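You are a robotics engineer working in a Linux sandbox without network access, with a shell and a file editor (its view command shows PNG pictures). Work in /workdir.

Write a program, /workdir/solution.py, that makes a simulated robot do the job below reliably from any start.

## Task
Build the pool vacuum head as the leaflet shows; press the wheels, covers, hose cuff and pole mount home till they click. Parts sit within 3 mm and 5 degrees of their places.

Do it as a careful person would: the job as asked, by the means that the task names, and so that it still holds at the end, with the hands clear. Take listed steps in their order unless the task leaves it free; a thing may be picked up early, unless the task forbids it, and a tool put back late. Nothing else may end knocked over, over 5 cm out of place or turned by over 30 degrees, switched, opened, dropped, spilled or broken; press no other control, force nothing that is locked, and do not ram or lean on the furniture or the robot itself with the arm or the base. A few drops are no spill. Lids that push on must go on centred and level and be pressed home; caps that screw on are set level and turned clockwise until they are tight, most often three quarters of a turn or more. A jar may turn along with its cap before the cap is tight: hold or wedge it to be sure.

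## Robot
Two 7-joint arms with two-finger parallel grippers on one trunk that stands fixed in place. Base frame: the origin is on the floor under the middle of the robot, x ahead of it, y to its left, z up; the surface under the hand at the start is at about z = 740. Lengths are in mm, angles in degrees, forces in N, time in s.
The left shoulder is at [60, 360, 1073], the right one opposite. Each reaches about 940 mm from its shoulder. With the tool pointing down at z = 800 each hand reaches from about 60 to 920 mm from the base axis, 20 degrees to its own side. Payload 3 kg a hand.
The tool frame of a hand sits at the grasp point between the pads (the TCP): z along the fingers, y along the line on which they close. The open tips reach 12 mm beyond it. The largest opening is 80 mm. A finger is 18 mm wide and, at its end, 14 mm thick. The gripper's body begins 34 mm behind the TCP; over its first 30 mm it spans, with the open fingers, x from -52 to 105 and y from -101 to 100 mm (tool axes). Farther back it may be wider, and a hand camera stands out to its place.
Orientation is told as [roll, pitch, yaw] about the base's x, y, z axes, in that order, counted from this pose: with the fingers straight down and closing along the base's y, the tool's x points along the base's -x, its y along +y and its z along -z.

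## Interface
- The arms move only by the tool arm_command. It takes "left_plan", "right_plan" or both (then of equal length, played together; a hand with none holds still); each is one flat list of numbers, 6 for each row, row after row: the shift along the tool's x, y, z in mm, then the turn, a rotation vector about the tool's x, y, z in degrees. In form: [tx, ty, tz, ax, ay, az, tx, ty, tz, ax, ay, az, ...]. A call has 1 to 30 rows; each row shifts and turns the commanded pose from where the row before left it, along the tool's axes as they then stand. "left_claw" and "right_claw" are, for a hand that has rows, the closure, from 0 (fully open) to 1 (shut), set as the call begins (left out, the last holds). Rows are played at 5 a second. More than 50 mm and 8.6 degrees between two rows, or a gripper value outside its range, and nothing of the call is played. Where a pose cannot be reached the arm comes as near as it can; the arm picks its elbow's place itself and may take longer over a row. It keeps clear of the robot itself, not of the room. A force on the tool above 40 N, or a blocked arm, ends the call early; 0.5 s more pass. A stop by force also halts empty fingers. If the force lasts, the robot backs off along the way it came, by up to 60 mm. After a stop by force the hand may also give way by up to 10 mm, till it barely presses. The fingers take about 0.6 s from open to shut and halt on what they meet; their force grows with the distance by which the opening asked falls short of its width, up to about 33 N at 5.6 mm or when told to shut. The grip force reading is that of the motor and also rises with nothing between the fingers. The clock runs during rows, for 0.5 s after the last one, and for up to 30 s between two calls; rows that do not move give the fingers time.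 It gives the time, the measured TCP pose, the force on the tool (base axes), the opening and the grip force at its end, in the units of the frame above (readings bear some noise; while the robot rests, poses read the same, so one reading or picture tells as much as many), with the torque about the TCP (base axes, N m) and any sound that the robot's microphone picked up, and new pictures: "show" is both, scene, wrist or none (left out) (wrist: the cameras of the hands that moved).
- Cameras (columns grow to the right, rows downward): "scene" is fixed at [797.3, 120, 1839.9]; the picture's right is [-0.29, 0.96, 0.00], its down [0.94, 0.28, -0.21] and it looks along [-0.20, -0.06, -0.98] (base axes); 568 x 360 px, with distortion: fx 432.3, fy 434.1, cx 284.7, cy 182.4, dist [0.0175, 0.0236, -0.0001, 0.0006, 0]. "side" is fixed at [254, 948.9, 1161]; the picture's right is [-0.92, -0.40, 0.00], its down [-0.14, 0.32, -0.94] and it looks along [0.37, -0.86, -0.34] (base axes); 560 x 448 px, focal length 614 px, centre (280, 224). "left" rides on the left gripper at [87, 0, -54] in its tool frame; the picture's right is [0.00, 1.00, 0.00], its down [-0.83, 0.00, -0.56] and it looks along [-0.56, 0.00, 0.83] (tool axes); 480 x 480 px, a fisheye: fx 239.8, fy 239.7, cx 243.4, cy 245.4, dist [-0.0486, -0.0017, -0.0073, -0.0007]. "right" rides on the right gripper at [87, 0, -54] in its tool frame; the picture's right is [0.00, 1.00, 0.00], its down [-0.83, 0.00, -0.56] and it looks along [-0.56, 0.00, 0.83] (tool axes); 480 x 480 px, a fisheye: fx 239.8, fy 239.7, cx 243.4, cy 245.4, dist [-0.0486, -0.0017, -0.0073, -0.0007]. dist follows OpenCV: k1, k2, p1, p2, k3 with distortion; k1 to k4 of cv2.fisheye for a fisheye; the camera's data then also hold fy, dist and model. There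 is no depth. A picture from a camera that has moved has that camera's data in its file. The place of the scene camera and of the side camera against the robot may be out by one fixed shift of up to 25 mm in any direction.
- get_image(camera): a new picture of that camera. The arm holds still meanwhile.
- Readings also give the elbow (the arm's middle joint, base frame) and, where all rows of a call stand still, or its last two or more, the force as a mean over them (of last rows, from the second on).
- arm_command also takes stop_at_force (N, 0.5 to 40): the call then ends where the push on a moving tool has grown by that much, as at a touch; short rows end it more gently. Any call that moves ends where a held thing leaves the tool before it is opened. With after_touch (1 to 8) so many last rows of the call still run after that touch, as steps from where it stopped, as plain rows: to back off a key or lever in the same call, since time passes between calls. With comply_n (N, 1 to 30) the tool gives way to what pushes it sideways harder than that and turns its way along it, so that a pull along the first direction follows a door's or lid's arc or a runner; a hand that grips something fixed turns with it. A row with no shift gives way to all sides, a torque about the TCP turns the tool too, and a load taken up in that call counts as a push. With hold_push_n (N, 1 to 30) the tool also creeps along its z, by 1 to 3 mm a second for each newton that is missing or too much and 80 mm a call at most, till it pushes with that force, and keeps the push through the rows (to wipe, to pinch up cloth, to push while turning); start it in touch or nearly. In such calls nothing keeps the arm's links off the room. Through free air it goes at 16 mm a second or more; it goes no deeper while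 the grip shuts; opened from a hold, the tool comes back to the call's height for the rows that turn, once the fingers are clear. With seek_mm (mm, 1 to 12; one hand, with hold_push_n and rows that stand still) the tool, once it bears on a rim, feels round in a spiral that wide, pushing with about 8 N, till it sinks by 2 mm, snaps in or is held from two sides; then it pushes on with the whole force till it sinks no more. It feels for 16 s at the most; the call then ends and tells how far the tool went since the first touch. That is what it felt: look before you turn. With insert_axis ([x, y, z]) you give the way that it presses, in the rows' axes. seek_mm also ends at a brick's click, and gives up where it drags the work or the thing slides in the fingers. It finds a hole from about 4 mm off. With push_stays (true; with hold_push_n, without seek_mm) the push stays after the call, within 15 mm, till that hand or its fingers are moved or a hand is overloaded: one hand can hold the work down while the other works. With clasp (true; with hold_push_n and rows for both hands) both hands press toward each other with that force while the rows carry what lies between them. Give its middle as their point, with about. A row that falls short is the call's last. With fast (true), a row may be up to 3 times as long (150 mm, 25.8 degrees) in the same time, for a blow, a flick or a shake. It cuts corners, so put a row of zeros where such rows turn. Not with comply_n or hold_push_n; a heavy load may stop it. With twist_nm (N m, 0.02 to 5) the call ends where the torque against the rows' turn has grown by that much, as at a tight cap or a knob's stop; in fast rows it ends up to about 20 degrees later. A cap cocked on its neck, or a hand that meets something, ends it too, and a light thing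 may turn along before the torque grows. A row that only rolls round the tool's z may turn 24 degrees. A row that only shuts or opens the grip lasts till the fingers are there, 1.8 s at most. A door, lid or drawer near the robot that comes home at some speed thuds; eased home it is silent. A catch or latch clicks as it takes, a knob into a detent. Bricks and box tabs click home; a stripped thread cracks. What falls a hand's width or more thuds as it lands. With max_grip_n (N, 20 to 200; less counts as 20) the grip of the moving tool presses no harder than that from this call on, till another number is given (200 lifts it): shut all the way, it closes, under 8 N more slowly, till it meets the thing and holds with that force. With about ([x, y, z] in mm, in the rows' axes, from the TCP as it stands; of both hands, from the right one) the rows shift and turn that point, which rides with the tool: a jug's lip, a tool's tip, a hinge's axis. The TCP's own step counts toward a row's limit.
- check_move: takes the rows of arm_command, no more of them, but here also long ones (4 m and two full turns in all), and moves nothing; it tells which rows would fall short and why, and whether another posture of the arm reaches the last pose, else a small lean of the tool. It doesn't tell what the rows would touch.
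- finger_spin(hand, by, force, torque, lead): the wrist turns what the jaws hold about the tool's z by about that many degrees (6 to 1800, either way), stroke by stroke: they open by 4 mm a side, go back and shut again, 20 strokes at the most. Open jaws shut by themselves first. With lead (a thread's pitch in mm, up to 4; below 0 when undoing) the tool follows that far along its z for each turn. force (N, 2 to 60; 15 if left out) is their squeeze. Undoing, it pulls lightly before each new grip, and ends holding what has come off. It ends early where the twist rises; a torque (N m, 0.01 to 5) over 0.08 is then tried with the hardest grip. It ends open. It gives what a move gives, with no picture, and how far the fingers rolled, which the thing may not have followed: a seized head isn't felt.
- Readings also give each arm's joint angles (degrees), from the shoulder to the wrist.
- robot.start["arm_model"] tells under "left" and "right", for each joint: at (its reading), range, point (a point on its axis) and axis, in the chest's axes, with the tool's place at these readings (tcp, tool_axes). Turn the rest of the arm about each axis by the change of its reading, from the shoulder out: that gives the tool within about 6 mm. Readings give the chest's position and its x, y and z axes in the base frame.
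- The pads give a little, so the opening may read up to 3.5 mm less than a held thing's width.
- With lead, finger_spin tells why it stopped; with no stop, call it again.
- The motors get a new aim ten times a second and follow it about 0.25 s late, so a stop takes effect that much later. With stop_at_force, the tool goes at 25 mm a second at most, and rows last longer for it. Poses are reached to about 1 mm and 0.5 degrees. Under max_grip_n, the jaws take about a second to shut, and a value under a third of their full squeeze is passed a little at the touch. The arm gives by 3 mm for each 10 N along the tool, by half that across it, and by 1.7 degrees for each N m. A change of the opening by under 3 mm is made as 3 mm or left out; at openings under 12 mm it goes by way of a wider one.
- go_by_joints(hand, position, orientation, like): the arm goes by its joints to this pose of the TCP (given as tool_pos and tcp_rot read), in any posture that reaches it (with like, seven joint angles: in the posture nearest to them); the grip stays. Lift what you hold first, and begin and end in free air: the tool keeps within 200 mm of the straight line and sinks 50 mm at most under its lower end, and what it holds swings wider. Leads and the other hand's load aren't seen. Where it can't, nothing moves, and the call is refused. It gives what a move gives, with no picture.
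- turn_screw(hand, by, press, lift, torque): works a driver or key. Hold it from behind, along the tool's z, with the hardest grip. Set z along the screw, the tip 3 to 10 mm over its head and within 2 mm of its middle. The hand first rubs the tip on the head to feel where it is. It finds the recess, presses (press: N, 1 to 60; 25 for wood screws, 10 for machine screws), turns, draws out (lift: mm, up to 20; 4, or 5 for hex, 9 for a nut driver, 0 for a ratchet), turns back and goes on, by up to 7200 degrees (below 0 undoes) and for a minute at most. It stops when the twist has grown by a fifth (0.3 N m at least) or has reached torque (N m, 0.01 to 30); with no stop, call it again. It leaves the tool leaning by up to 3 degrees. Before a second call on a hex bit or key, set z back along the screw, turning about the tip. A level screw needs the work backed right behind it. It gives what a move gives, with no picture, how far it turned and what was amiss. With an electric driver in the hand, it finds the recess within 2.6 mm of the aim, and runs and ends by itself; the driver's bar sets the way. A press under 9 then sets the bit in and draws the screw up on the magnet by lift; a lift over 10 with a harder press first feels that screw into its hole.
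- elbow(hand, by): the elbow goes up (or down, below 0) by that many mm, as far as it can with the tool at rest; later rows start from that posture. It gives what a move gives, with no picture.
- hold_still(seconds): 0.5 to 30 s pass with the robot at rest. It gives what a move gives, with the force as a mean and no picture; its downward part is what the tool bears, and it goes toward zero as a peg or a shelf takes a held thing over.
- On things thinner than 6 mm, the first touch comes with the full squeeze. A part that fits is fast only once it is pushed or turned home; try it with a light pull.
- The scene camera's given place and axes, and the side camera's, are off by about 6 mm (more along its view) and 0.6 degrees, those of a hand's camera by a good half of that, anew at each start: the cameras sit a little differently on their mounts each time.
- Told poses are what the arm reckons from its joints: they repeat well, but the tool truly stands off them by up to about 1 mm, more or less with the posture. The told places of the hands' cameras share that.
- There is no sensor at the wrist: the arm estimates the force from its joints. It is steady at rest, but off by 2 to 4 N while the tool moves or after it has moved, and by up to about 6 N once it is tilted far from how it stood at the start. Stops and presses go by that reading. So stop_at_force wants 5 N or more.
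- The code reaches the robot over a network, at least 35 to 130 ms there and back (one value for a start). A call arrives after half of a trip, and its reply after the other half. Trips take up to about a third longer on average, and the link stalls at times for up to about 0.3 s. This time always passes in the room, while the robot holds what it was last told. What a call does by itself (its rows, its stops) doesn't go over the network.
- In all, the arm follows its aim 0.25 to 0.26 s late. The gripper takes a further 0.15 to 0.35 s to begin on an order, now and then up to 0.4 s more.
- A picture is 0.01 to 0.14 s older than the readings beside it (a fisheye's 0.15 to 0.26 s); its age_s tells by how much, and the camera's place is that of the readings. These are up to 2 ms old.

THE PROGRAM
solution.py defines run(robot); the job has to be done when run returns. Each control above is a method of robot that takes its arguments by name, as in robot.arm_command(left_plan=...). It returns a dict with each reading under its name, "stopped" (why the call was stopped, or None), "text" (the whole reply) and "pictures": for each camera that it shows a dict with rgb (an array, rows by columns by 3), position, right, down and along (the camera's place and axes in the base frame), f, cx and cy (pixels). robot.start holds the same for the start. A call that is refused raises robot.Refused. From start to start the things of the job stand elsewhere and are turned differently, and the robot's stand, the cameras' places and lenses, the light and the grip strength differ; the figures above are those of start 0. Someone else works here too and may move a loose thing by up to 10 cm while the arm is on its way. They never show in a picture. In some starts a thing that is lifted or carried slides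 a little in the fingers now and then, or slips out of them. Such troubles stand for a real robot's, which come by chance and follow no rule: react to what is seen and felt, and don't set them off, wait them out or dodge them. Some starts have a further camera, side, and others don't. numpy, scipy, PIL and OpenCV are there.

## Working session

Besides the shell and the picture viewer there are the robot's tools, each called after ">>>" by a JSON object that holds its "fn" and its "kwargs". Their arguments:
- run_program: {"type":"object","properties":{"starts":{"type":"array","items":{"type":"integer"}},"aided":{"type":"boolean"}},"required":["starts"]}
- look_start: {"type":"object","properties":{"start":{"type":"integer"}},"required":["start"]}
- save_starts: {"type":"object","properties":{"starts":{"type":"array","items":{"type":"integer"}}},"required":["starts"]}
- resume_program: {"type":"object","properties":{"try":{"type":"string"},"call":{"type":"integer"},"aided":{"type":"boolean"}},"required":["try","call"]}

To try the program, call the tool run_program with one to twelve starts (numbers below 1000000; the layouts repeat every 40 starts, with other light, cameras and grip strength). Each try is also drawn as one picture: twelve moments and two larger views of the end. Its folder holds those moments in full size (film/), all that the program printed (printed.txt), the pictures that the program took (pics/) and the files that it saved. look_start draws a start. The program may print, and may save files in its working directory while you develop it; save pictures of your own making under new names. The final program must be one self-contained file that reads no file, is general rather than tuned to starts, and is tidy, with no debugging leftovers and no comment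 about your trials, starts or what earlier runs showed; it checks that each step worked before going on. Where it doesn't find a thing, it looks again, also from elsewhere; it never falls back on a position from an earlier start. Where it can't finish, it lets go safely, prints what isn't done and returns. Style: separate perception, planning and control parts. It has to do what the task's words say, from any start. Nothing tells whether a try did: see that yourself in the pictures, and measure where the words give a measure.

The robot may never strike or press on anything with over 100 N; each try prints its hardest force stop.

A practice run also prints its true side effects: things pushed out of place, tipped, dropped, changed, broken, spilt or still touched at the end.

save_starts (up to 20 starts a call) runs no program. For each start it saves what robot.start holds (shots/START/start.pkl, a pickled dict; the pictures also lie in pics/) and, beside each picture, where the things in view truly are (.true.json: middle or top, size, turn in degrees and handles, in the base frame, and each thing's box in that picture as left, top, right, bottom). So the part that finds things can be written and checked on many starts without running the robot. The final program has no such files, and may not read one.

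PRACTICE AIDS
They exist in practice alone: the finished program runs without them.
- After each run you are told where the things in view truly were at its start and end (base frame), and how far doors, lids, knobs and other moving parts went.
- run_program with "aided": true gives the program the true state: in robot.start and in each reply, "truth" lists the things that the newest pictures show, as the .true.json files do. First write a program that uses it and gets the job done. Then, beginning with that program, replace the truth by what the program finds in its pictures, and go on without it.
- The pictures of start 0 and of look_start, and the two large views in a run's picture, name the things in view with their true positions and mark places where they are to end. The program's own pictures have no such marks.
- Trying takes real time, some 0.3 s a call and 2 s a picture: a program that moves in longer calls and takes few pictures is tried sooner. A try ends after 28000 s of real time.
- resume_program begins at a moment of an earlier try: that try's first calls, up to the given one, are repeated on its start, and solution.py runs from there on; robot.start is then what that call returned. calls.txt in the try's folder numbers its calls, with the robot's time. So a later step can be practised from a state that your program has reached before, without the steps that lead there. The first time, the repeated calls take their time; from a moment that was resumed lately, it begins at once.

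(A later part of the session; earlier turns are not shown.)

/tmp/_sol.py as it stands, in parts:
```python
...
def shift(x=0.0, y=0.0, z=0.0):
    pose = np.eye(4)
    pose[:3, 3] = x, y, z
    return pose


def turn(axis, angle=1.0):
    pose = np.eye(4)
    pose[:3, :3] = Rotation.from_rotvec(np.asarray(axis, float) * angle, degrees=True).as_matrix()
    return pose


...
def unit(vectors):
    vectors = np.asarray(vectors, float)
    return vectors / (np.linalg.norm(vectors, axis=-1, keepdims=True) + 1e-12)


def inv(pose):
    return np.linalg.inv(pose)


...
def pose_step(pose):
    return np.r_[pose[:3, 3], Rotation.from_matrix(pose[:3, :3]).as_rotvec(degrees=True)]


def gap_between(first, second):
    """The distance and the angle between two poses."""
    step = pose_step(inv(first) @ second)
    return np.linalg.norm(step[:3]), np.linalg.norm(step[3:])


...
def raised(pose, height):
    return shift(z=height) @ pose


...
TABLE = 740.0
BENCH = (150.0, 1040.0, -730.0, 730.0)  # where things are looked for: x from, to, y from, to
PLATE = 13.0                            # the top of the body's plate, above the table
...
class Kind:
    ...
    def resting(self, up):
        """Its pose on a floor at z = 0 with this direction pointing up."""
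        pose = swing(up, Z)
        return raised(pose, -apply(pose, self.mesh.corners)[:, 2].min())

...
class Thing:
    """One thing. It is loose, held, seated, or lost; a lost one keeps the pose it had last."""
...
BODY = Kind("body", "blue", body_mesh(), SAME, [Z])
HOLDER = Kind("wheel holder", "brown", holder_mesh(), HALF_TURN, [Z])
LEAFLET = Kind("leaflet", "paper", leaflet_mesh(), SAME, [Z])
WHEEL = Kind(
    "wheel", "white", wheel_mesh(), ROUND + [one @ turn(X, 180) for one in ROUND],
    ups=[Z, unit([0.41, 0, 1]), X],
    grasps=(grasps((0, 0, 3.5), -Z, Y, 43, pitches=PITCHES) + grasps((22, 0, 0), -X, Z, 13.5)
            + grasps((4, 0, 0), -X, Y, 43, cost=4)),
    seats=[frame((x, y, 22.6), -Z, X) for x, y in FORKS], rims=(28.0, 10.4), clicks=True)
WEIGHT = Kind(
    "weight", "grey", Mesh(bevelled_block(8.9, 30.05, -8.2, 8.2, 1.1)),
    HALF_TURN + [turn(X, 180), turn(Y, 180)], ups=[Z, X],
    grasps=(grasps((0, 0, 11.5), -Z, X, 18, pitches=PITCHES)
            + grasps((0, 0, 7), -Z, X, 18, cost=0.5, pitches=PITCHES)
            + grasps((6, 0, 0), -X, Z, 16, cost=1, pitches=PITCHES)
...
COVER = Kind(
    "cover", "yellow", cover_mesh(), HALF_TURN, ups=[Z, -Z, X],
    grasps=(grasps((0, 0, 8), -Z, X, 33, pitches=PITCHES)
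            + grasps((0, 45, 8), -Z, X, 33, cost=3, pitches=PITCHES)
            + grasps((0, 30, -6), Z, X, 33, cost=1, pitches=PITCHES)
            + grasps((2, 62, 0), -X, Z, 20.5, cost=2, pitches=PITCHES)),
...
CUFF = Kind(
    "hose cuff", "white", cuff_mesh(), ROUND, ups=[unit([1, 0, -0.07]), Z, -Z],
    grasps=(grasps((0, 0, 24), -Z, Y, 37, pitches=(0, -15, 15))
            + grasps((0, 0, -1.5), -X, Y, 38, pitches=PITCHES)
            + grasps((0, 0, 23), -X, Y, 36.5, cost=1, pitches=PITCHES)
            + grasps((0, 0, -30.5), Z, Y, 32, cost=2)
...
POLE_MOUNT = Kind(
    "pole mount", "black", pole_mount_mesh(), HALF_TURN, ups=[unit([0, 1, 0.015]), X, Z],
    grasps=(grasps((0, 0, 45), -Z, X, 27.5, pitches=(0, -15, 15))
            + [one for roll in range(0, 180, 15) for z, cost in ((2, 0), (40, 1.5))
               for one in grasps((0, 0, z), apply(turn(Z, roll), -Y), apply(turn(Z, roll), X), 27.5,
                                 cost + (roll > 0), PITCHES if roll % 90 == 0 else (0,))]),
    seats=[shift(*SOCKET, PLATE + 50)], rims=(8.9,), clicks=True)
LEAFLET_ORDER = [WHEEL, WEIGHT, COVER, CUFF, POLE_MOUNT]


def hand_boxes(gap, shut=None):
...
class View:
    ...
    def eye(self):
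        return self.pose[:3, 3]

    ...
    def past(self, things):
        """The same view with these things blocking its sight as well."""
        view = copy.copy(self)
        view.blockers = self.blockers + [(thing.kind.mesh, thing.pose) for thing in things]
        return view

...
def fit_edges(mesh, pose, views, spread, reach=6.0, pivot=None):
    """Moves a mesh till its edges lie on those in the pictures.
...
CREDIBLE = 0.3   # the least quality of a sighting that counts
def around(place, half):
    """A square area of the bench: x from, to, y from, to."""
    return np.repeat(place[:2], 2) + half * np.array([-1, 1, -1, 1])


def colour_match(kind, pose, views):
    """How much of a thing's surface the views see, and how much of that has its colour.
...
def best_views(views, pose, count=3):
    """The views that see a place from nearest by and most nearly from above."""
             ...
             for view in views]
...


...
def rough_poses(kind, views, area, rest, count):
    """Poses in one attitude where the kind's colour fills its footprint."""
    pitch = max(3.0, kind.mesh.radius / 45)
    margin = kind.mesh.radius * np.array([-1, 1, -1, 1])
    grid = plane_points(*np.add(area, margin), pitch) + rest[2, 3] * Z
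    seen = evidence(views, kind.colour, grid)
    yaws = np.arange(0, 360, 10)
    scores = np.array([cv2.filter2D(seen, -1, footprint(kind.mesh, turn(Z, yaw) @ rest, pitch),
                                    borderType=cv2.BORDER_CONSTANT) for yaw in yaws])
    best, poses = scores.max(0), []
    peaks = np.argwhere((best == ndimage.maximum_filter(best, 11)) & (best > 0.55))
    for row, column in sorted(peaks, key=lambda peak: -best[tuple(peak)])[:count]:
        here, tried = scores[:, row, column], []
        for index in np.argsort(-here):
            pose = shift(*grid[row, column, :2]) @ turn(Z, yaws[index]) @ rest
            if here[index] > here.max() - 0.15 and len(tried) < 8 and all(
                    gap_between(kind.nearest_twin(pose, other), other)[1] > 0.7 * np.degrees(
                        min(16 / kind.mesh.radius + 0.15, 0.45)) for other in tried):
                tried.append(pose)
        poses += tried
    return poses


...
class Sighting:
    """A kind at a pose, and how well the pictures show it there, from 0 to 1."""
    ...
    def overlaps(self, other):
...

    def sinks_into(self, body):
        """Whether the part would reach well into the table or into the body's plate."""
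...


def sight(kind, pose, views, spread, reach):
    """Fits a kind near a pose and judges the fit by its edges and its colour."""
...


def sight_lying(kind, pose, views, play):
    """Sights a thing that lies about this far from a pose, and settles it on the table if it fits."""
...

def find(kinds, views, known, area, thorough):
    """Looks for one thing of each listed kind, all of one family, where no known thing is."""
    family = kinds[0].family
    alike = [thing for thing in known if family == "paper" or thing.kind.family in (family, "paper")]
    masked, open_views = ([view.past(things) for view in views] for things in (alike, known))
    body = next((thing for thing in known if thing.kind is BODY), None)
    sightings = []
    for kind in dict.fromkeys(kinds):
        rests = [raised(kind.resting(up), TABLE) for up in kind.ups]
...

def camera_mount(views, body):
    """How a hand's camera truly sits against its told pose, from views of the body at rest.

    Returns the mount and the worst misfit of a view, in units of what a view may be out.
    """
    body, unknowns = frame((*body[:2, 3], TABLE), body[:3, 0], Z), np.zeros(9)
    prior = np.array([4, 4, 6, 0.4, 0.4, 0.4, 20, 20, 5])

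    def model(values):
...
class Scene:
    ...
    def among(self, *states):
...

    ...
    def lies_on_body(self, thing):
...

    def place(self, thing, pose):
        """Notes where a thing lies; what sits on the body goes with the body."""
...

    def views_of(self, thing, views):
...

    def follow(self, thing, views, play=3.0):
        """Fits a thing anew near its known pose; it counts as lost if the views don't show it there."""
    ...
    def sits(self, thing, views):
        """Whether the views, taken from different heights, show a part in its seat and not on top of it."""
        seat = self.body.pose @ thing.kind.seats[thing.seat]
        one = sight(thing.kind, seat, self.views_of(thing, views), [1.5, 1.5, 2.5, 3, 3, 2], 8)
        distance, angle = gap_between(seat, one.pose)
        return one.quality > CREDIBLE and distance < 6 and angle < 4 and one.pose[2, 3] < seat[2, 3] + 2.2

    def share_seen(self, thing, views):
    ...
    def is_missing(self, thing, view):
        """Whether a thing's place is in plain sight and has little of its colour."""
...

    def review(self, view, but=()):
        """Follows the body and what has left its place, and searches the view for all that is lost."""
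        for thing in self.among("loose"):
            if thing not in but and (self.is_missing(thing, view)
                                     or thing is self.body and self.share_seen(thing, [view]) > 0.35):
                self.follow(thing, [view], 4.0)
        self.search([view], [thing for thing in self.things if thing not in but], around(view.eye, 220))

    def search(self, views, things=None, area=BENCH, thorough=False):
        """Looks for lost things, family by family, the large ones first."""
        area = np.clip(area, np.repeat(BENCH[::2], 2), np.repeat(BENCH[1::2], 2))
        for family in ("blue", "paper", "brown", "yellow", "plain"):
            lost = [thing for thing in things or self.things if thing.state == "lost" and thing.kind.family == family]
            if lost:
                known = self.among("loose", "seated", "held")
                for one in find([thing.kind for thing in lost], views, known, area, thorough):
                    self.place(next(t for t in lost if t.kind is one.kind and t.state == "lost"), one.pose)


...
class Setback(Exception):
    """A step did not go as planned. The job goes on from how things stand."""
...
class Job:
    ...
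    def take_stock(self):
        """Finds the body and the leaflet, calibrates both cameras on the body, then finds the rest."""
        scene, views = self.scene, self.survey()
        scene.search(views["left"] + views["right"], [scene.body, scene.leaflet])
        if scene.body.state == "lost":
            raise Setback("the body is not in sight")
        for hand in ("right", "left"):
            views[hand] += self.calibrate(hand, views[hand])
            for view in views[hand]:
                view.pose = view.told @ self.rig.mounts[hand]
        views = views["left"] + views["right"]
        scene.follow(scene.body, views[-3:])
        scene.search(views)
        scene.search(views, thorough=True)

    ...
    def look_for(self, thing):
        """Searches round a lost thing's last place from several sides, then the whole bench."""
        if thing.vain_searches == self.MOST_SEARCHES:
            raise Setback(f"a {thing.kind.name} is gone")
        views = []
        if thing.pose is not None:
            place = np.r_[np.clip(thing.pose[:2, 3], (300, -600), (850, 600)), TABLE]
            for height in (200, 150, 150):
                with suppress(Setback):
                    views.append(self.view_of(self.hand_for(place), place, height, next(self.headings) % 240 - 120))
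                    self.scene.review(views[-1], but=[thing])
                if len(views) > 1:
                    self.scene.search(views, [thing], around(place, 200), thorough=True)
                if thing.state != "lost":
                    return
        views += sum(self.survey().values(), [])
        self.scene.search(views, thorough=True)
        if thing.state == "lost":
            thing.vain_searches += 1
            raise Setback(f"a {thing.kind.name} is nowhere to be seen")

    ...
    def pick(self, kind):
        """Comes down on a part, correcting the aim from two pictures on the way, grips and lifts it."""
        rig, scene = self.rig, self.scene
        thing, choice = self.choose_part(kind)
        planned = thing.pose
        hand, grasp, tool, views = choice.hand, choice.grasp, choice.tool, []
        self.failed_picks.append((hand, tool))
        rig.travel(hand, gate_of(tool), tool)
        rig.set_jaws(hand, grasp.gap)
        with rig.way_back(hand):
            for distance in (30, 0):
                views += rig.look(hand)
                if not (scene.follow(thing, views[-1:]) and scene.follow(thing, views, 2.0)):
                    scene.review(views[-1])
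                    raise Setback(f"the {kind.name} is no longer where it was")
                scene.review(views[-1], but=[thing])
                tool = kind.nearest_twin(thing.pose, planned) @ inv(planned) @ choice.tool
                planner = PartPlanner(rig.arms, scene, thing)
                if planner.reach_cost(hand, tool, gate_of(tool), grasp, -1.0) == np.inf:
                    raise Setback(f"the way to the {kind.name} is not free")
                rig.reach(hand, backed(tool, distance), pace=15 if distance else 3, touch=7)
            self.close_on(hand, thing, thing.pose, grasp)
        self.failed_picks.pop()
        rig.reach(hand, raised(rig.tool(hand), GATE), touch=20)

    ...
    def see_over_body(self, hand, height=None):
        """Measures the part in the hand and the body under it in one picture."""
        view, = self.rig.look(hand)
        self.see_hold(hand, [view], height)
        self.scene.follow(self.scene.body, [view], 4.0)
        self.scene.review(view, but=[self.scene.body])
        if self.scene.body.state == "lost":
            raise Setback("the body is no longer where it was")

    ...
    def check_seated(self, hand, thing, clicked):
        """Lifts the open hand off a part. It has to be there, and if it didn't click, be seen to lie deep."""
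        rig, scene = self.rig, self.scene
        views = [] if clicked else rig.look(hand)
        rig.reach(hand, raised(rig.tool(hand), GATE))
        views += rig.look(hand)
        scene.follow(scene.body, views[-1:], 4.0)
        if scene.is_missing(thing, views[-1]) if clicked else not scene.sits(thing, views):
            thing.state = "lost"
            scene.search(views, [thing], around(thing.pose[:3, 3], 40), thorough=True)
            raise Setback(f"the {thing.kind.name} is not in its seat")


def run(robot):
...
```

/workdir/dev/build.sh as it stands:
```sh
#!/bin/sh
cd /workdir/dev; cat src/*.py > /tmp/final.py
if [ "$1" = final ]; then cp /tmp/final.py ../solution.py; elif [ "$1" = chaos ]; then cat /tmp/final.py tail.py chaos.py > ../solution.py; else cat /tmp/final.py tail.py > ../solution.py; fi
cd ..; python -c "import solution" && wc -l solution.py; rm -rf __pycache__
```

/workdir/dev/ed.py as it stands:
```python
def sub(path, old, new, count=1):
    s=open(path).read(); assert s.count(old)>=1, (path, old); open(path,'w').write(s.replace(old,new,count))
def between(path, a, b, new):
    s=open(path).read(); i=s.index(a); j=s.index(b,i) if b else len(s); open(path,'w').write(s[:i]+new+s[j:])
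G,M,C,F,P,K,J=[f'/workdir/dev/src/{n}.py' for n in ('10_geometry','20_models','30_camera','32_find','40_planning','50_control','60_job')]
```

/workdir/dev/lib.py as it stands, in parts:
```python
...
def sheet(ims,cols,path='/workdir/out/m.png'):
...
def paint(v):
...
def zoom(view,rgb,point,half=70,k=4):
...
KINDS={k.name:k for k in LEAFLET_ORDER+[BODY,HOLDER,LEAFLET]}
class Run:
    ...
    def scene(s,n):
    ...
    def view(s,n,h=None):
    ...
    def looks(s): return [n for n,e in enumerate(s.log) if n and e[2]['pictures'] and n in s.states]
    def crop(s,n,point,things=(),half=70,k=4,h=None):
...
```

View /workdir/out/m.png

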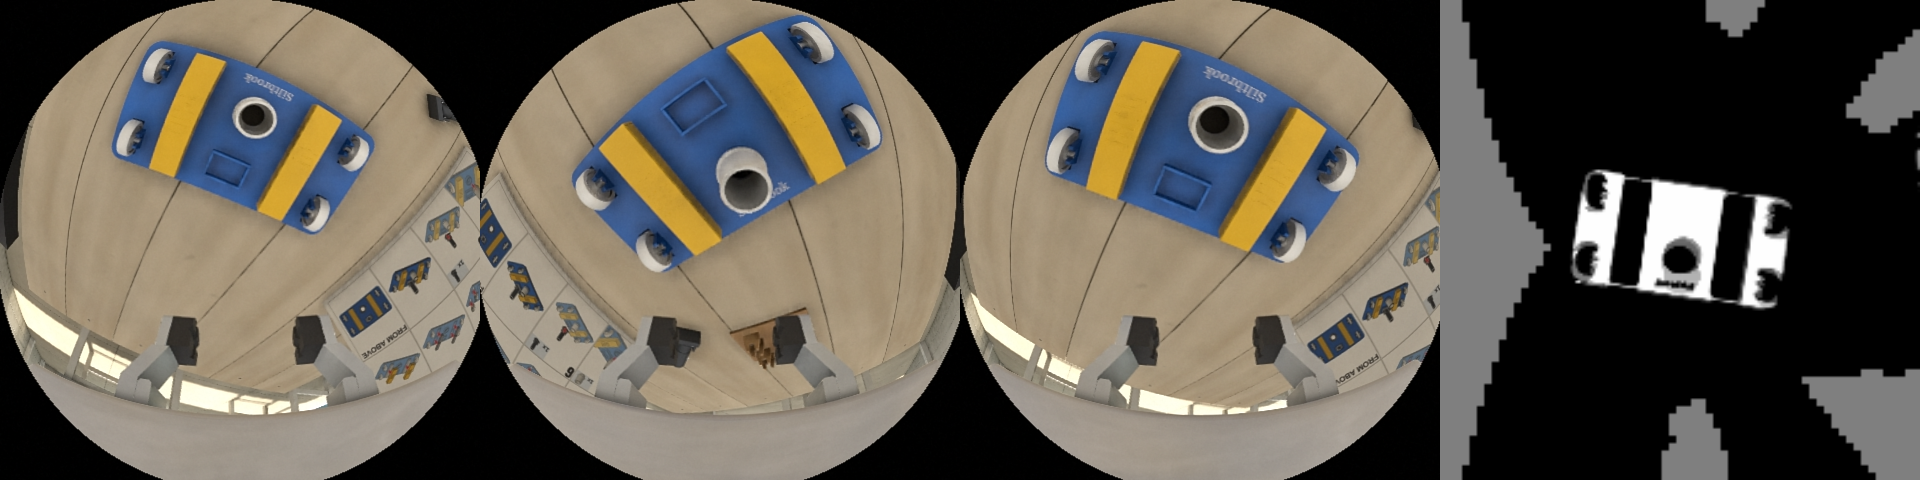

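```bash
cd /workdir/dev; cat > t.py <<'E'
from ed import *
sub(F,"(best > 0.55))","(best > (0.25 if kind is BODY else 0.55)))")
between(F,"def find(kinds","def camera_mount",'''def attitudes(kind, thorough):
    """The poses over the table's origin in which a kind is looked for, the usual one first."""
    rests = [raised(kind.resting(up), TABLE) for up in kind.ups]
    if thorough and kind.seats:
        rests += [raised(kind.resting(unit(up + 0.5 * way)), TABLE + 8) for up in kind.ups[:2]
                  for way in (X, -X, Y, -Y, Z) if abs(way @ up) < 0.5]
        rests += [raised(rest, height) for rest in rests for height in (PLATE, 2 * PLATE)]
    return rests


def carried(things, body_pose):
    """The things as they would lie with the body at this pose: what is seated goes with it."""
    return [Thing(one.kind, body_pose @ one.kind.seats[one.seat]) if one.state == "seated" else one for one in things]


def find(kinds, views, known, area, thorough):
    """Looks for one thing of each listed kind, all of one family, where no known thing is."""
    family = kinds[0].family
    alike = [thing for thing in known if family == "paper" or thing.kind.family in (family, "paper")]
    masked, open_views = ([view.past(things) for view in views] for things in (alike, known))
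    body = next((thing for thing in known if thing.kind is BODY), None)
    sightings = []
    for kind in dict.fromkeys(kinds):
        for rank, rest in enumerate(attitudes(kind, thorough)):
            for pose in rough_poses(kind, masked, area, rest, len(kinds) + 1):
                if kind is BODY:
                    open_views = [view.past(carried(known, pose)) for view in views]
                if near := best_views(open_views, pose):
                    sightings.append(sight_lying(kind, pose, near, 5 + kind.mesh.radius / 30))
                    sightings[-1].quality *= 0.88 if rank else 1.0
        for seat in kind.seats if body else ():
            pose = body.pose @ raised(seat, 3.0 * kind.clicks)
            seen, shown = colour_match(kind, pose, open_views)
            if seen > 0.3 and shown > 0.5:
                sightings.append(sight(kind, pose, best_views(open_views, pose), [1, 1, 2, 3, 3, 3], 6))
    if body and kinds[0].seats:
        sightings = [one for one in sightings if not one.sinks_into(body)]
    wanted, found = list(kinds), []
    for one in sorted(sightings, key=lambda one: -one.quality):
        if one.kind in wanted and one.quality > CREDIBLE and not any(one.overlaps(other) for other in found + alike):
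            wanted.remove(one.kind)
            found.append(one)
    return found


''')
E
python t.py; cat > t.py <<'E'
from lib import *
R=Run('014_start54'); L=[367,369,371]
views=[R.view(n) for n in L]
for d in ((0,0,0),(60,-50,0),(-30,80,15)):
    sc=R.scene(L[0]); P=sc.body.pose; sc.place(sc.body,shift(d[0],d[1])@P@turn(Z,d[2])); sc.body.state='lost'
    f=find([BODY],views[:2],sc.among('loose','seated'),around(P[:3,3],200),True)
    print(d,[(round(o.quality,2),np.round(gap_between(o.pose,P),1)) for o in f])
R=Run('013_start46'); L=[n for n in R.looks() if 236<n<260]; print(L); sc=R.scene(L[0])
print([(t.kind.name,t.state,t.pose[:3,3].round()) for t in sc.things if t.kind in (WHEEL,CUFF,LEAFLET,BODY)])
sheet([R.crop(n,[597,87,755],half=60,k=3) for n in L[:3]]+[R.crop(n,[938,436,760],half=60,k=3) for n in L[5:7]],5)
E
python t.py 2>&1 | sed 's/np.float64//g'; cat /tmp/m1.txt
```

```text
(0, 0, 0) [((0.36), array([0.8, 0.2]))]
(60, -50, 0) [((0.36), array([0.8, 0.2]))]
(-30, 80, 15) [((0.36), array([0.8, 0.2]))]
[238, 240, 242, 244, 246, 248, 250, 253, 255, 257, 259]
[('body', 'loose', array([724., 101., 740.])), ('leaflet', 'loose', array([981.,  40., 739.])), ('wheel', 'seated', array([700., 229., 762.])), ('wheel', 'seated', array([749., -27., 762.])), ('wheel', 'seated', array([790., 214., 762.])), ('wheel', 'lost', array([607., 105., 750.])), ('hose cuff', 'loose', array([595.,  87., 773.]))]
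24 57s 283 81  wheL0R>1 wheL0R>1 wheL0R>1 wheL15R>5 weiL0>1 weiR0>1 weiL0>1 weiL15>2 covR0>1 covL0>1 hosL4R>1 polL1R>1
The vacuum head is built.
```

View /workdir/out/m.png

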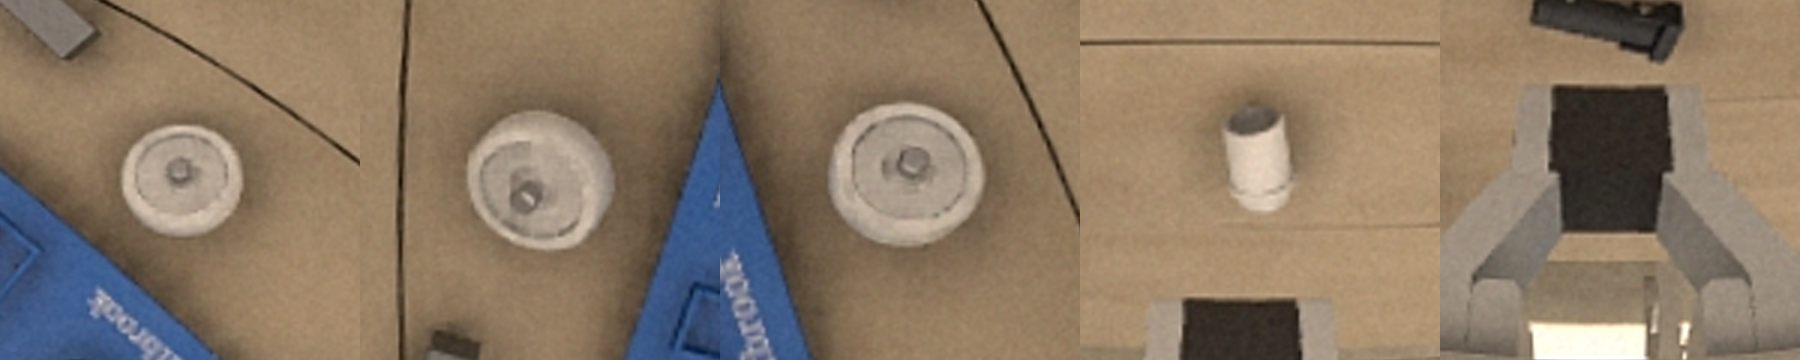

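```bash
cd /workdir/dev; cat > t.py <<'E'
from ed import *
sub(M,"LEAFLET_ORDER = [WHEEL, WEIGHT, COVER, CUFF, POLE_MOUNT]\n","LEAFLET_ORDER = [WHEEL, WEIGHT, COVER, CUFF, POLE_MOUNT]\nKINDS = [BODY, LEAFLET, HOLDER] + LEAFLET_ORDER\n")
sub(F,'''    """Looks for one thing of each listed kind, all of one family, where no known thing is."""
''','''    """Looks for one thing of each listed kind, all of one family, where no known thing is.

    The family's other kinds are tried too, so that none of them is taken for what is wanted.
    """
''')
sub(F,'''    for kind in dict.fromkeys(kinds):
        for rank, rest in enumerate(attitudes(kind, thorough)):''','''    for kind in (kind for kind in KINDS if kind.family == family):
        for rank, rest in enumerate(attitudes(kind, thorough and kind in kinds)):''')
sub(F,"sightings[-1].quality *= 0.88 if rank else 1.0","sightings[-1].quality *= (0.88 if rank else 1.0) * (1.0 if kind in kinds else 0.8)")
sub(F,"for seat in kind.seats if body else ():","for seat in kind.seats if body and kind in kinds else ():")
sub(F,'''        if one.kind in wanted and one.quality > CREDIBLE and not any(one.overlaps(other) for other in found + alike):
            wanted.remove(one.kind)
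            found.append(one)
''','''        if one.quality > CREDIBLE and not any(one.overlaps(other) for other in found + alike):
            if one.kind in wanted:
                wanted.remove(one.kind)
                found.append(one)
            elif one.kind not in kinds:
                alike.append(one)
''')
between(F,"    def review(self","        area = np.clip",'''    def review(self, view, but=None):
        """Follows the body, and what has left its place, in a view taken for another end."""
        for thing in self.among("loose"):
            if thing is not but and (self.is_missing(thing, view)
                                     or thing is self.body and self.share_seen(thing, [view]) > 0.35):
                if not self.follow(thing, [view], 4.0):
                    self.search([view], around(view.eye, 220))

    def search(self, views, area=BENCH, thorough=False, families=("blue", "paper", "brown", "yellow", "plain")):
        """Looks for lost things, family by family, the large ones first."""
''')
sub(F,'''        for family in ("blue", "paper", "brown", "yellow", "plain"):
            lost = [thing for thing in things or self.things if thing.state == "lost" and thing.kind.family == family]
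''','''        for family in families:
            lost = [thing for thing in self.among("lost") if thing.kind.family == family]
''')
sub(J,'''scene.search(views["left"] + views["right"], [scene.body, scene.leaflet])''','''scene.search(views["left"] + views["right"], families=("blue", "paper"))''')
sub(J,'''                    self.scene.review(views[-1], but=[thing])
                if len(views) > 1:
                    self.scene.search(views, [thing], around(place, 200), thorough=True)
''','''                    self.scene.review(views[-1])
                if len(views) > 1:
                    self.scene.search(views, around(place, 200), thorough=True)
''')
sub(J,'''        self.scene.search(views, thorough=True)
        if thing.state == "lost":
            thing.vain''','''        for other in self.scene.among("loose"):
            if other.kind.family == thing.kind.family and not self.scene.lies_on_body(other):
                other.state = "lost"
        self.scene.search(views)
        self.scene.search(views, thorough=True)
        if thing.state == "lost":
            thing.vain''')
sub(J,"but=[thing]","but=thing"); sub(J,"but=[self.scene.body]","but=self.scene.body")
sub(J,'''                    scene.review(views[-1])
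                    raise Setback(f"the {kind.name} is no longer''','''                    scene.search(views[-1:], around(thing.pose[:3, 3], 150))
                    raise Setback(f"the {kind.name} is no longer''')
sub(J,'''            scene.search(views, [thing], around(thing.pose[:3, 3], 40), thorough=True)
''','')
sub('lib.py',"KINDS={","KIND={"); sub('lib.py',"Run:","Run:")
E
python t.py; grep -n "KINDS" *.py; cat > t.py <<'E'
from lib import *
import lib
R=Run('014_start54'); L=[367,369,371]
views=[R.view(n) for n in L]
sc=R.scene(L[0]); P=sc.body.pose;  sc.body.state='lost'
old=lib.sight
def s2(kind,pose,views,spread,reach):
    r=old(kind,pose,views,spread,reach); print(len(views),np.round(gap_between(pose,P)),np.round(gap_between(r.pose,P),1),round(r.quality,2),np.round(colour_match(kind,r.pose,views),2)); return r
lib.sight=s2
f=find([BODY],views[:2],sc.among('loose','seated'),around(P[:3,3],200),True)
E
python t.py 2>&1 | sed 's/np.float64//g'; cat /tmp/m1.txt
```

```text
t.py:2:sub(M,"LEAFLET_ORDER = [WHEEL, WEIGHT, COVER, CUFF, POLE_MOUNT]\n","LEAFLET_ORDER = [WHEEL, WEIGHT, COVER, CUFF, POLE_MOUNT]\nKINDS = [BODY, LEAFLET, HOLDER] + LEAFLET_ORDER\n")
t.py:10:        for rank, rest in enumerate(attitudes(kind, thorough)):''','''    for kind in (kind for kind in KINDS if kind.family == family):
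t.py:63:sub('lib.py',"KINDS={","KIND={"); sub('lib.py',"Run:","Run:")
2 [ 16. 178.] [  0.8 179.9] 0.23 [0.72 0.59]
2 [  1. 180.] [  0.7 179.9] 0.24 [0.72 0.59]
2 [16.  2.] [0.8 0.2] 0.32 [0.62 0.68]
2 [1. 0.] [0.8 0.2] 0.32 [0.62 0.68]
2 [16.  8.] [0.8 0.2] 0.32 [0.66 0.67]
2 [1. 0.] [0.8 0.2] 0.32 [0.65 0.67]
2 [ 16. 172.] [ 21.6 179.9] 0.17 [0.64 0.57]
2 [ 22. 180.] [ 21.6 179.9] 0.18 [0.64 0.57]
2 [ 16. 168.] [ 18.1 179.7] 0.14 [0.65 0.55]
2 [ 18. 180.] [ 20.6 179.9] 0.15 [0.66 0.55]
2 [16. 12.] [0.8 0.2] 0.31 [0.69 0.67]
2 [1. 0.] [0.9 0.1] 0.31 [0.69 0.68]
2 [16. 18.] [38.5  8.3] 0.1 [0.68 0.64]
2 [ 16. 162.] [ 17.8 170. ] 0.08 [0.67 0.46]
2 [ 19. 178.] [  0.9 179.9] 0.21 [0.64 0.55]
2 [  1. 180.] [  1.  179.9] 0.22 [0.64 0.55]
2 [19.  2.] [1.  0.2] 0.28 [0.76 0.6 ]
2 [1. 0.] [1.  0.1] 0.28 [0.76 0.6 ]
2 [19.  8.] [10.2  0.4] 0.15 [0.7  0.62]
2 [ 19. 172.] [ 11.3 179.8] 0.12 [0.61 0.54]
2 [ 19. 168.] [ 18.3 179.8] 0.11 [0.61 0.54]
2 [19. 12.] [18.9  0.6] 0.14 [0.64 0.6 ]
2 [19. 18.] [14.6  5.7] 0.11 [0.73 0.58]
2 [ 19. 162.] [ 14.7 176.2] 0.09 [0.64 0.53]
24 57s 283 81  wheL0R>1 wheL0R>1 wheL0R>1 wheL15R>5 weiL0>1 weiR0>1 weiL0>1 weiL15>2 covR0>1 covL0>1 hosL4R>1 polL1R>1
The vacuum head is built.
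25 53s 280 78  wheL0R>1 wheL0R>1 wheL0R>1 wheL15R>4 weiR0>1 weiR0>1 weiR0>1 weiL0>1 covR0>1 covR0>1 hosL4R>0 polL1R>0
The vacuum head is built.
```

```bash
cd /workdir/dev; cat > t2.py <<'E'
from ed import *
between(F,"def carried(things","def find(kinds",'''def sight_past(known, kind, pose, views):
    """Sights a kind near a rough pose, past the known things. The body takes its seated parts along."""
    riders = [thing for thing in known if kind is BODY and thing.state == "seated"]
    one = Sighting(kind, pose, 0.0)
    for _ in range(2 if riders else 1):
        blockers = [Thing(thing.kind, one.pose @ thing.kind.seats[thing.seat]) if thing in riders else thing
                    for thing in known]
        if near := best_views([view.past(blockers) for view in views], one.pose):
            one = sight_lying(kind, one.pose, near, 5 + kind.mesh.radius / 30)
    return one


''')
between(F,"                if kind is BODY:\n                    open_views","        for seat in kind.seats if body",'''                sightings.append(sight_past(known, kind, pose, views))
                sightings[-1].quality *= (0.88 if rank else 1.0) * (1.0 if kind in kinds else 0.8)
''')
E
python t2.py; cat > t.py <<'E'
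from lib import *
R=Run('014_start54'); L=[367,369,371]
views=[R.view(n) for n in L]
for d in ((0,0,0),(-30,80,15)):
    sc=R.scene(L[0]); P=sc.body.pose; sc.place(sc.body,shift(d[0],d[1])@P@turn(Z,d[2])); sc.body.state='lost'; t0=time.time()
    f=find([BODY],views[:2],sc.among('loose','seated'),around(P[:3,3],200),True)
    print(d,[(round(o.quality,2),np.round(gap_between(o.pose,P),1)) for o in f],time.time()-t0)
R=Run('013_start46'); sc=R.scene(238); 
for t in sc.things:
    if t.kind is CUFF: t.state='lost'
views=[R.view(n) for n in (238,240)]; t0=time.time()
f=find([CUFF],views,sc.among('loose','seated'),around([600,100,0],200),True); print(f,time.time()-t0)
f=find([WHEEL],views,sc.among('loose','seated'),around([600,100,0],200),True); print([(o.quality,o.pose[:3,3]) for o in f],time.time()-t0)
R=Run('014_start48'); 
for a,b in ((191,193),(268,270)):
    sc=R.scene(b); sc.body.state='loose'; vs=[R.view(a),R.view(b)]
    ok=sc.follow(sc.body,vs); print(a,b,ok,[(round(sc.share_seen(t,vs),1),bool(sc.sits(t,vs))) for t in sc.among('seated') if t.kind is WEIGHT])
E
python t.py 2>&1 | sed 's/np.float64//g'; cat /tmp/m1.txt | grep -v built
```

```text
(0, 0, 0) [((0.79), array([0.9, 0.1]))] 7.735304832458496
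(-30, 80, 15) [((0.79), array([0.9, 0.1]))] 10.71290636062622
[] 19.604786157608032
[((0.6806333049157465), array([596.01498206,  87.13931131, 754.77710826]))] 45.91452097892761
191 193 True []
268 270 True [((1.0), False), ((1.0), False), ((1.0), False)]
24 57s 283 81  wheL0R>1 wheL0R>1 wheL0R>1 wheL15R>5 weiL0>1 weiR0>1 weiL0>1 weiL15>2 covR0>1 covL0>1 hosL4R>1 polL1R>1
25 53s 280 78  wheL0R>1 wheL0R>1 wheL0R>1 wheL15R>4 weiR0>1 weiR0>1 weiR0>1 weiL0>1 covR0>1 covR0>1 hosL4R>0 polL1R>0
26 56s 305 103  wheL0R>1 wheL0R>1 wheR0L>1 wheR0L>1 weiR0>1 weiR0>1 weiL0>1 weiR0>1 covR0>1 covR0>1 hosL4R>1 polL1R>1
```

```bash
cd /workdir/dev; cat > t.py <<'E'
from lib import *
R=Run('014_start48'); a,b=268,270
sc=R.scene(b); sc.body.state='loose'; vs=[R.view(a),R.view(b)]
ok=sc.follow(sc.body,vs); ims=[]
for t in sc.among('seated'):
    if t.kind is WEIGHT:
        V=sc.views_of(t,vs); one=sight(t.kind,t.pose,V,[1.5, 1.5, 2.5, 3, 3, 2], 8)
        print(round(one.quality,2),pose_step(inv(t.pose)@one.pose).round(1),np.round(colour_match(WEIGHT,t.pose,V),2),round(fit_edges(WEIGHT.mesh,t.pose,V,[.5]*6,3).support,2))
        ims+=[R.crop(n,t.pose[:3,3],[(WEIGHT.mesh,one.pose)],half=50,k=3) for n in (a,b)]
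        im,sl=zoom(vs[1],paint(vs[1]),t.pose[:3,3],50,3); ims.append(im[sl])
sheet(ims,6)
E
python t.py 2>&1 | sed 's/np.float64//g'
```

```text
0.85 [-0.1 -1.  -1.9 -0.2  5.1 -0.1] [1.   0.95] 0.78
0.83 [ 0.1  0.1 -2.4 -0.5 -5.2 -0.1] [1.   0.93] 0.78
0.81 [ 0.3  0.9 -1.  -0.7  7.  -0. ] [1.   0.93] 0.71
```

View /workdir/out/m.png

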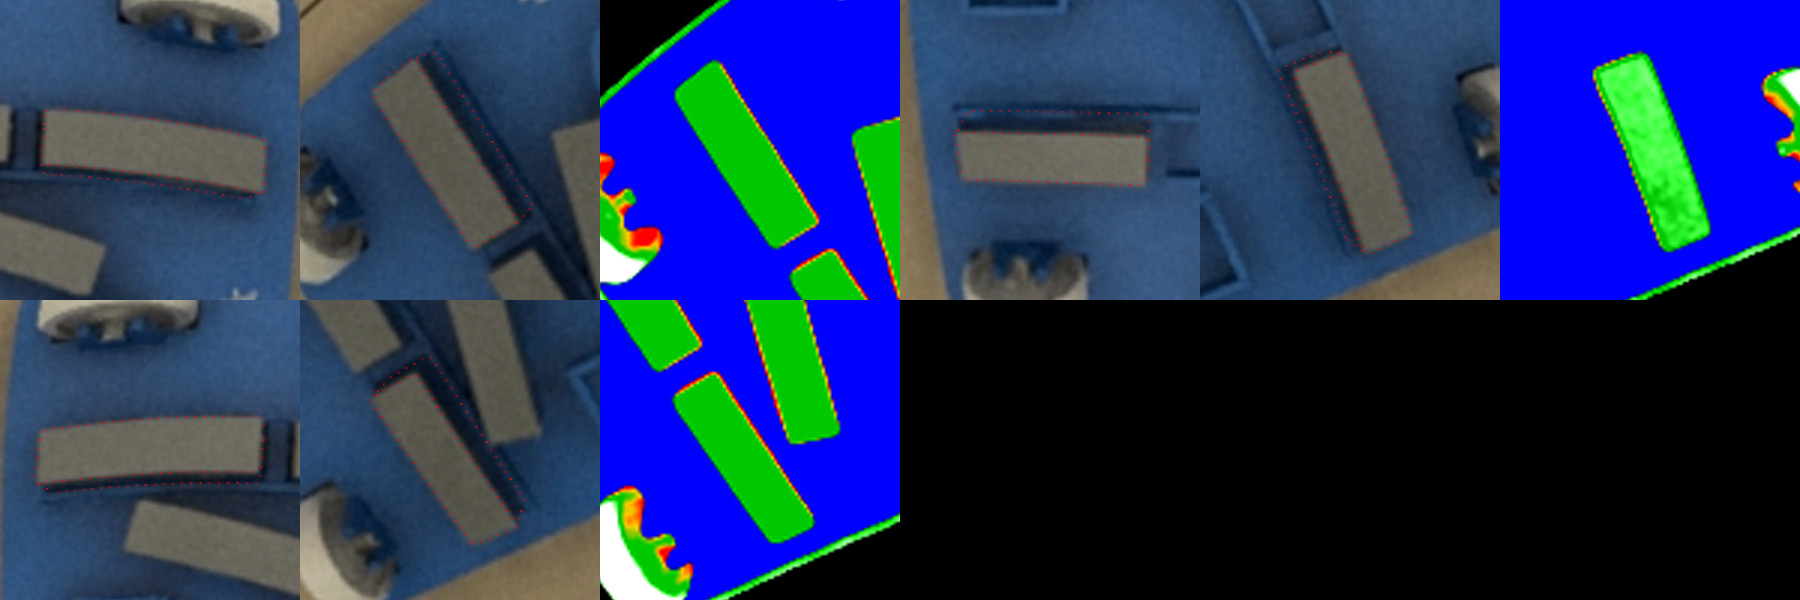

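```bash
cd /workdir/dev; cat > t.py <<'E'
from lib import *
import re
def ratio(t,seat,V):
    lo=sight(t.kind,seat,V,[2,2,3,4,4,3],8); ti=sight(t.kind,seat,V,[.7,.7,.6,.7,.7,.7],4); return round(ti.quality/lo.quality,2)
def test(sc,t,vs):
    V=sc.views_of(t,vs); seat=t.pose
    return [ratio(t,seat@d,V) for d in (np.eye(4),shift(1.5,0,-5.9),shift(0,2.5,-3)@turn(X,5.6),shift(2,0,-3)@turn(Y,18))]
out=[]
for f in ('014_start48','014_start54','014_start50','014_start52','014_start55'):
    R=Run(f); tr=open(f'/workdir/runs/{f}/trace.txt').read()
    for m in re.finditer(r'#(\d+) +sits',tr):
        n=int(m.group(1)); sc=R.scene(n-1); prev=R.scene(n-5)
        t=[t for t,o in zip(sc.things,prev.things) if t.state=='seated' and o.state!='seated'][0]
        vs=[R.view(n-2),R.view(n)]; sc.follow(sc.body,vs[-1:]); out.append(test(sc,t,vs))
    if f=='014_start48':
        sc=R.scene(270); sc.body.state='loose'; vs=[R.view(268),R.view(270)]; sc.follow(sc.body,vs)
        print([test(sc,t,vs) for t in sc.among('seated') if t.kind is WEIGHT])
print(np.array(out).T)
E
python t.py 2>&1 | sed 's/np.float64//g'; cat /tmp/m1.txt | grep -v built | tail -5
```

```text
Traceback (most recent call last):
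  File "/workdir/dev/t.py", line 14, in <module>
    vs=[R.view(n-2),R.view(n)]; sc.follow(sc.body,vs[-1:]); out.append(test(sc,t,vs))
        ~~~~~~^^^^^
  File "/workdir/dev/lib.py", line 70, in view
    r=s.reply(n); h=h or next(iter(r['pictures'])); o=OTHER[h]
                         ~~~~^^^^^^^^^^^^^^^^^^^^^
StopIteration
24 57s 283 81  wheL0R>1 wheL0R>1 wheL0R>1 wheL15R>5 weiL0>1 weiR0>1 weiL0>1 weiL15>2 covR0>1 covL0>1 hosL4R>1 polL1R>1
25 53s 280 78  wheL0R>1 wheL0R>1 wheL0R>1 wheL15R>4 weiR0>1 weiR0>1 weiR0>1 weiL0>1 covR0>1 covR0>1 hosL4R>0 polL1R>0
26 56s 305 103  wheL0R>1 wheL0R>1 wheR0L>1 wheR0L>1 weiR0>1 weiR0>1 weiL0>1 weiR0>1 covR0>1 covR0>1 hosL4R>1 polL1R>1
27 72s 294 92  wheL0R>1 wheL0R>1 wheR0L>1 wheR0L>1 weiR0>1 weiR0>1 weiL0>1 weiR15>2 covR0>1 covR15>4 hosL4R>1 polL14R>1
```

```bash
cd /workdir/dev; sed -i 's/vs=\[R.view(n-2),R.view(n)\]/vs=[R.view(max(k for k in R.looks() if k<n)),R.view(n)]/; s/prev=R.scene(n-5)/prev=R.scene(n-7)/' t.py; python t.py 2>&1 | sed 's/np.float64//g'
```

```text
[[(0.9), (0.91), (0.89), (0.76)], [(0.91), (0.96), (0.86), (0.65)], [(0.86), (0.93), (0.87), (0.78)]]
[[1.   0.99 1.   0.98 1.01 0.99 0.95 1.   0.99 1.   1.01 1.   1.01 1.01
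  0.92 0.98 1.   1.01 0.99 1.01]
 [0.93 0.82 0.84 0.92 0.91 0.96 0.96 0.59 0.75 0.93 0.85 0.8  0.76 0.98
  0.95 0.87 0.93 0.86 0.69 0.79]
 [0.98 0.89 0.97 0.98 0.99 0.99 0.89 0.85 0.84 0.96 0.9  0.95 0.99 0.98
  1.01 0.99 0.94 0.88 0.85 0.89]
 [0.98 0.35 0.99 0.63 0.67 0.75 0.51 0.76 0.83 0.57 0.36 0.55 0.73 0.88
  0.54 0.94 0.54 0.34 0.45 0.34]]
```

```bash
cd /workdir/dev; cat > t2.py <<'E'
from ed import *
sub(F,"distance < 6 and angle < 4 and one.pose[2, 3] < seat[2, 3] + 2.2","distance < 6 and angle < 11 and one.pose[2, 3] < seat[2, 3] + 2")
E
python t2.py; cat > t.py <<'E'
from lib import *
import cProfile,pstats
R=Run('013_start46'); sc=R.scene(238); 
for t in sc.things:
    if t.kind is CUFF: t.state='lost'
views=[R.view(n) for n in (238,240)]
cProfile.run("find([WHEEL],views,sc.among('loose','seated'),around([600,100,0],200),True)",'/tmp/p')
pstats.Stats('/tmp/p').sort_stats('cumtime').print_stats(16)
E
pkill -f mock.py; python t.py 2>&1 | grep -E "_sol|filter2D|ncalls" | cut -c1-120;  cat /tmp/m1.txt | grep -v built | tail -3
```

```text
   ncalls  tottime  percall  cumtime  percall filename:lineno(function)
        1    0.004    0.004   18.279   18.279 /tmp/_sol.py:778(find)
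      170    0.003    0.000   13.908    0.082 /tmp/_sol.py:766(sight_past)
      170    0.009    0.000   13.201    0.078 /tmp/_sol.py:737(sight_lying)
      222    0.006    0.000   13.136    0.059 /tmp/_sol.py:729(sight)
      222    0.195    0.001   10.576    0.048 /tmp/_sol.py:579(fit_edges)
     1326    0.194    0.000    6.790    0.005 /tmp/_sol.py:504(__init__)
    34508    1.874    0.000    6.370    0.000 /tmp/_sol.py:181(hides)
     2204    0.312    0.000    6.362    0.003 /tmp/_sol.py:455(sees)
       41    0.032    0.001    4.044    0.099 /tmp/_sol.py:683(rough_poses)
      226    0.029    0.000    2.494    0.011 /tmp/_sol.py:634(colour_match)
      222    0.526    0.002    2.431    0.011 /tmp/_sol.py:612(likeliest_step)
     1476    1.862    0.001    1.862    0.001 {filter2D}
26 56s 305 103  wheL0R>1 wheL0R>1 wheR0L>1 wheR0L>1 weiR0>1 weiR0>1 weiL0>1 weiR0>1 covR0>1 covR0>1 hosL4R>1 polL1R>1
27 72s 294 92  wheL0R>1 wheL0R>1 wheR0L>1 wheR0L>1 weiR0>1 weiR0>1 weiL0>1 weiR15>2 covR0>1 covR15>4 hosL4R>1 polL14R>1
28 62s 292 80  wheL0R>1 wheL0R>1 wheR0L>1 wheL0R>1 weiR0>1 weiR0>1 weiR0>1 weiR15>2 covR0>1 covR0>1 hosL20_ hosL11R>0 polL1R>1
```

```bash
cd /workdir/dev; ./build.sh; cat > rep.sh <<'E'
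#!/bin/sh
for d in /workdir/runs/$1_start*; do echo "=== $(basename $d): $(tail -n 3 $d/printed.txt | grep -E 'built|Not fitted')"; grep -E "SETBACK|END|SETDOWN|ROUGH|Traceback|REFUSED|seek " $d/trace.txt | cut -c8-100 | sed 's/SETBACK //; s/ out of the fingers//; s/ where it was//; s/ part in body.*//' | awk '{k=$0; sub(/^ *#[0-9]+ +/,"",k); if(k==p){c++}else{if(p!="")printf "%s%s; ", f, (c>1?" x" c:""); f=$0;p=k;c=1}} END{print f}' | tr -s ' '; done
E
chmod +x rep.sh
```

```text
1967 solution.py
```

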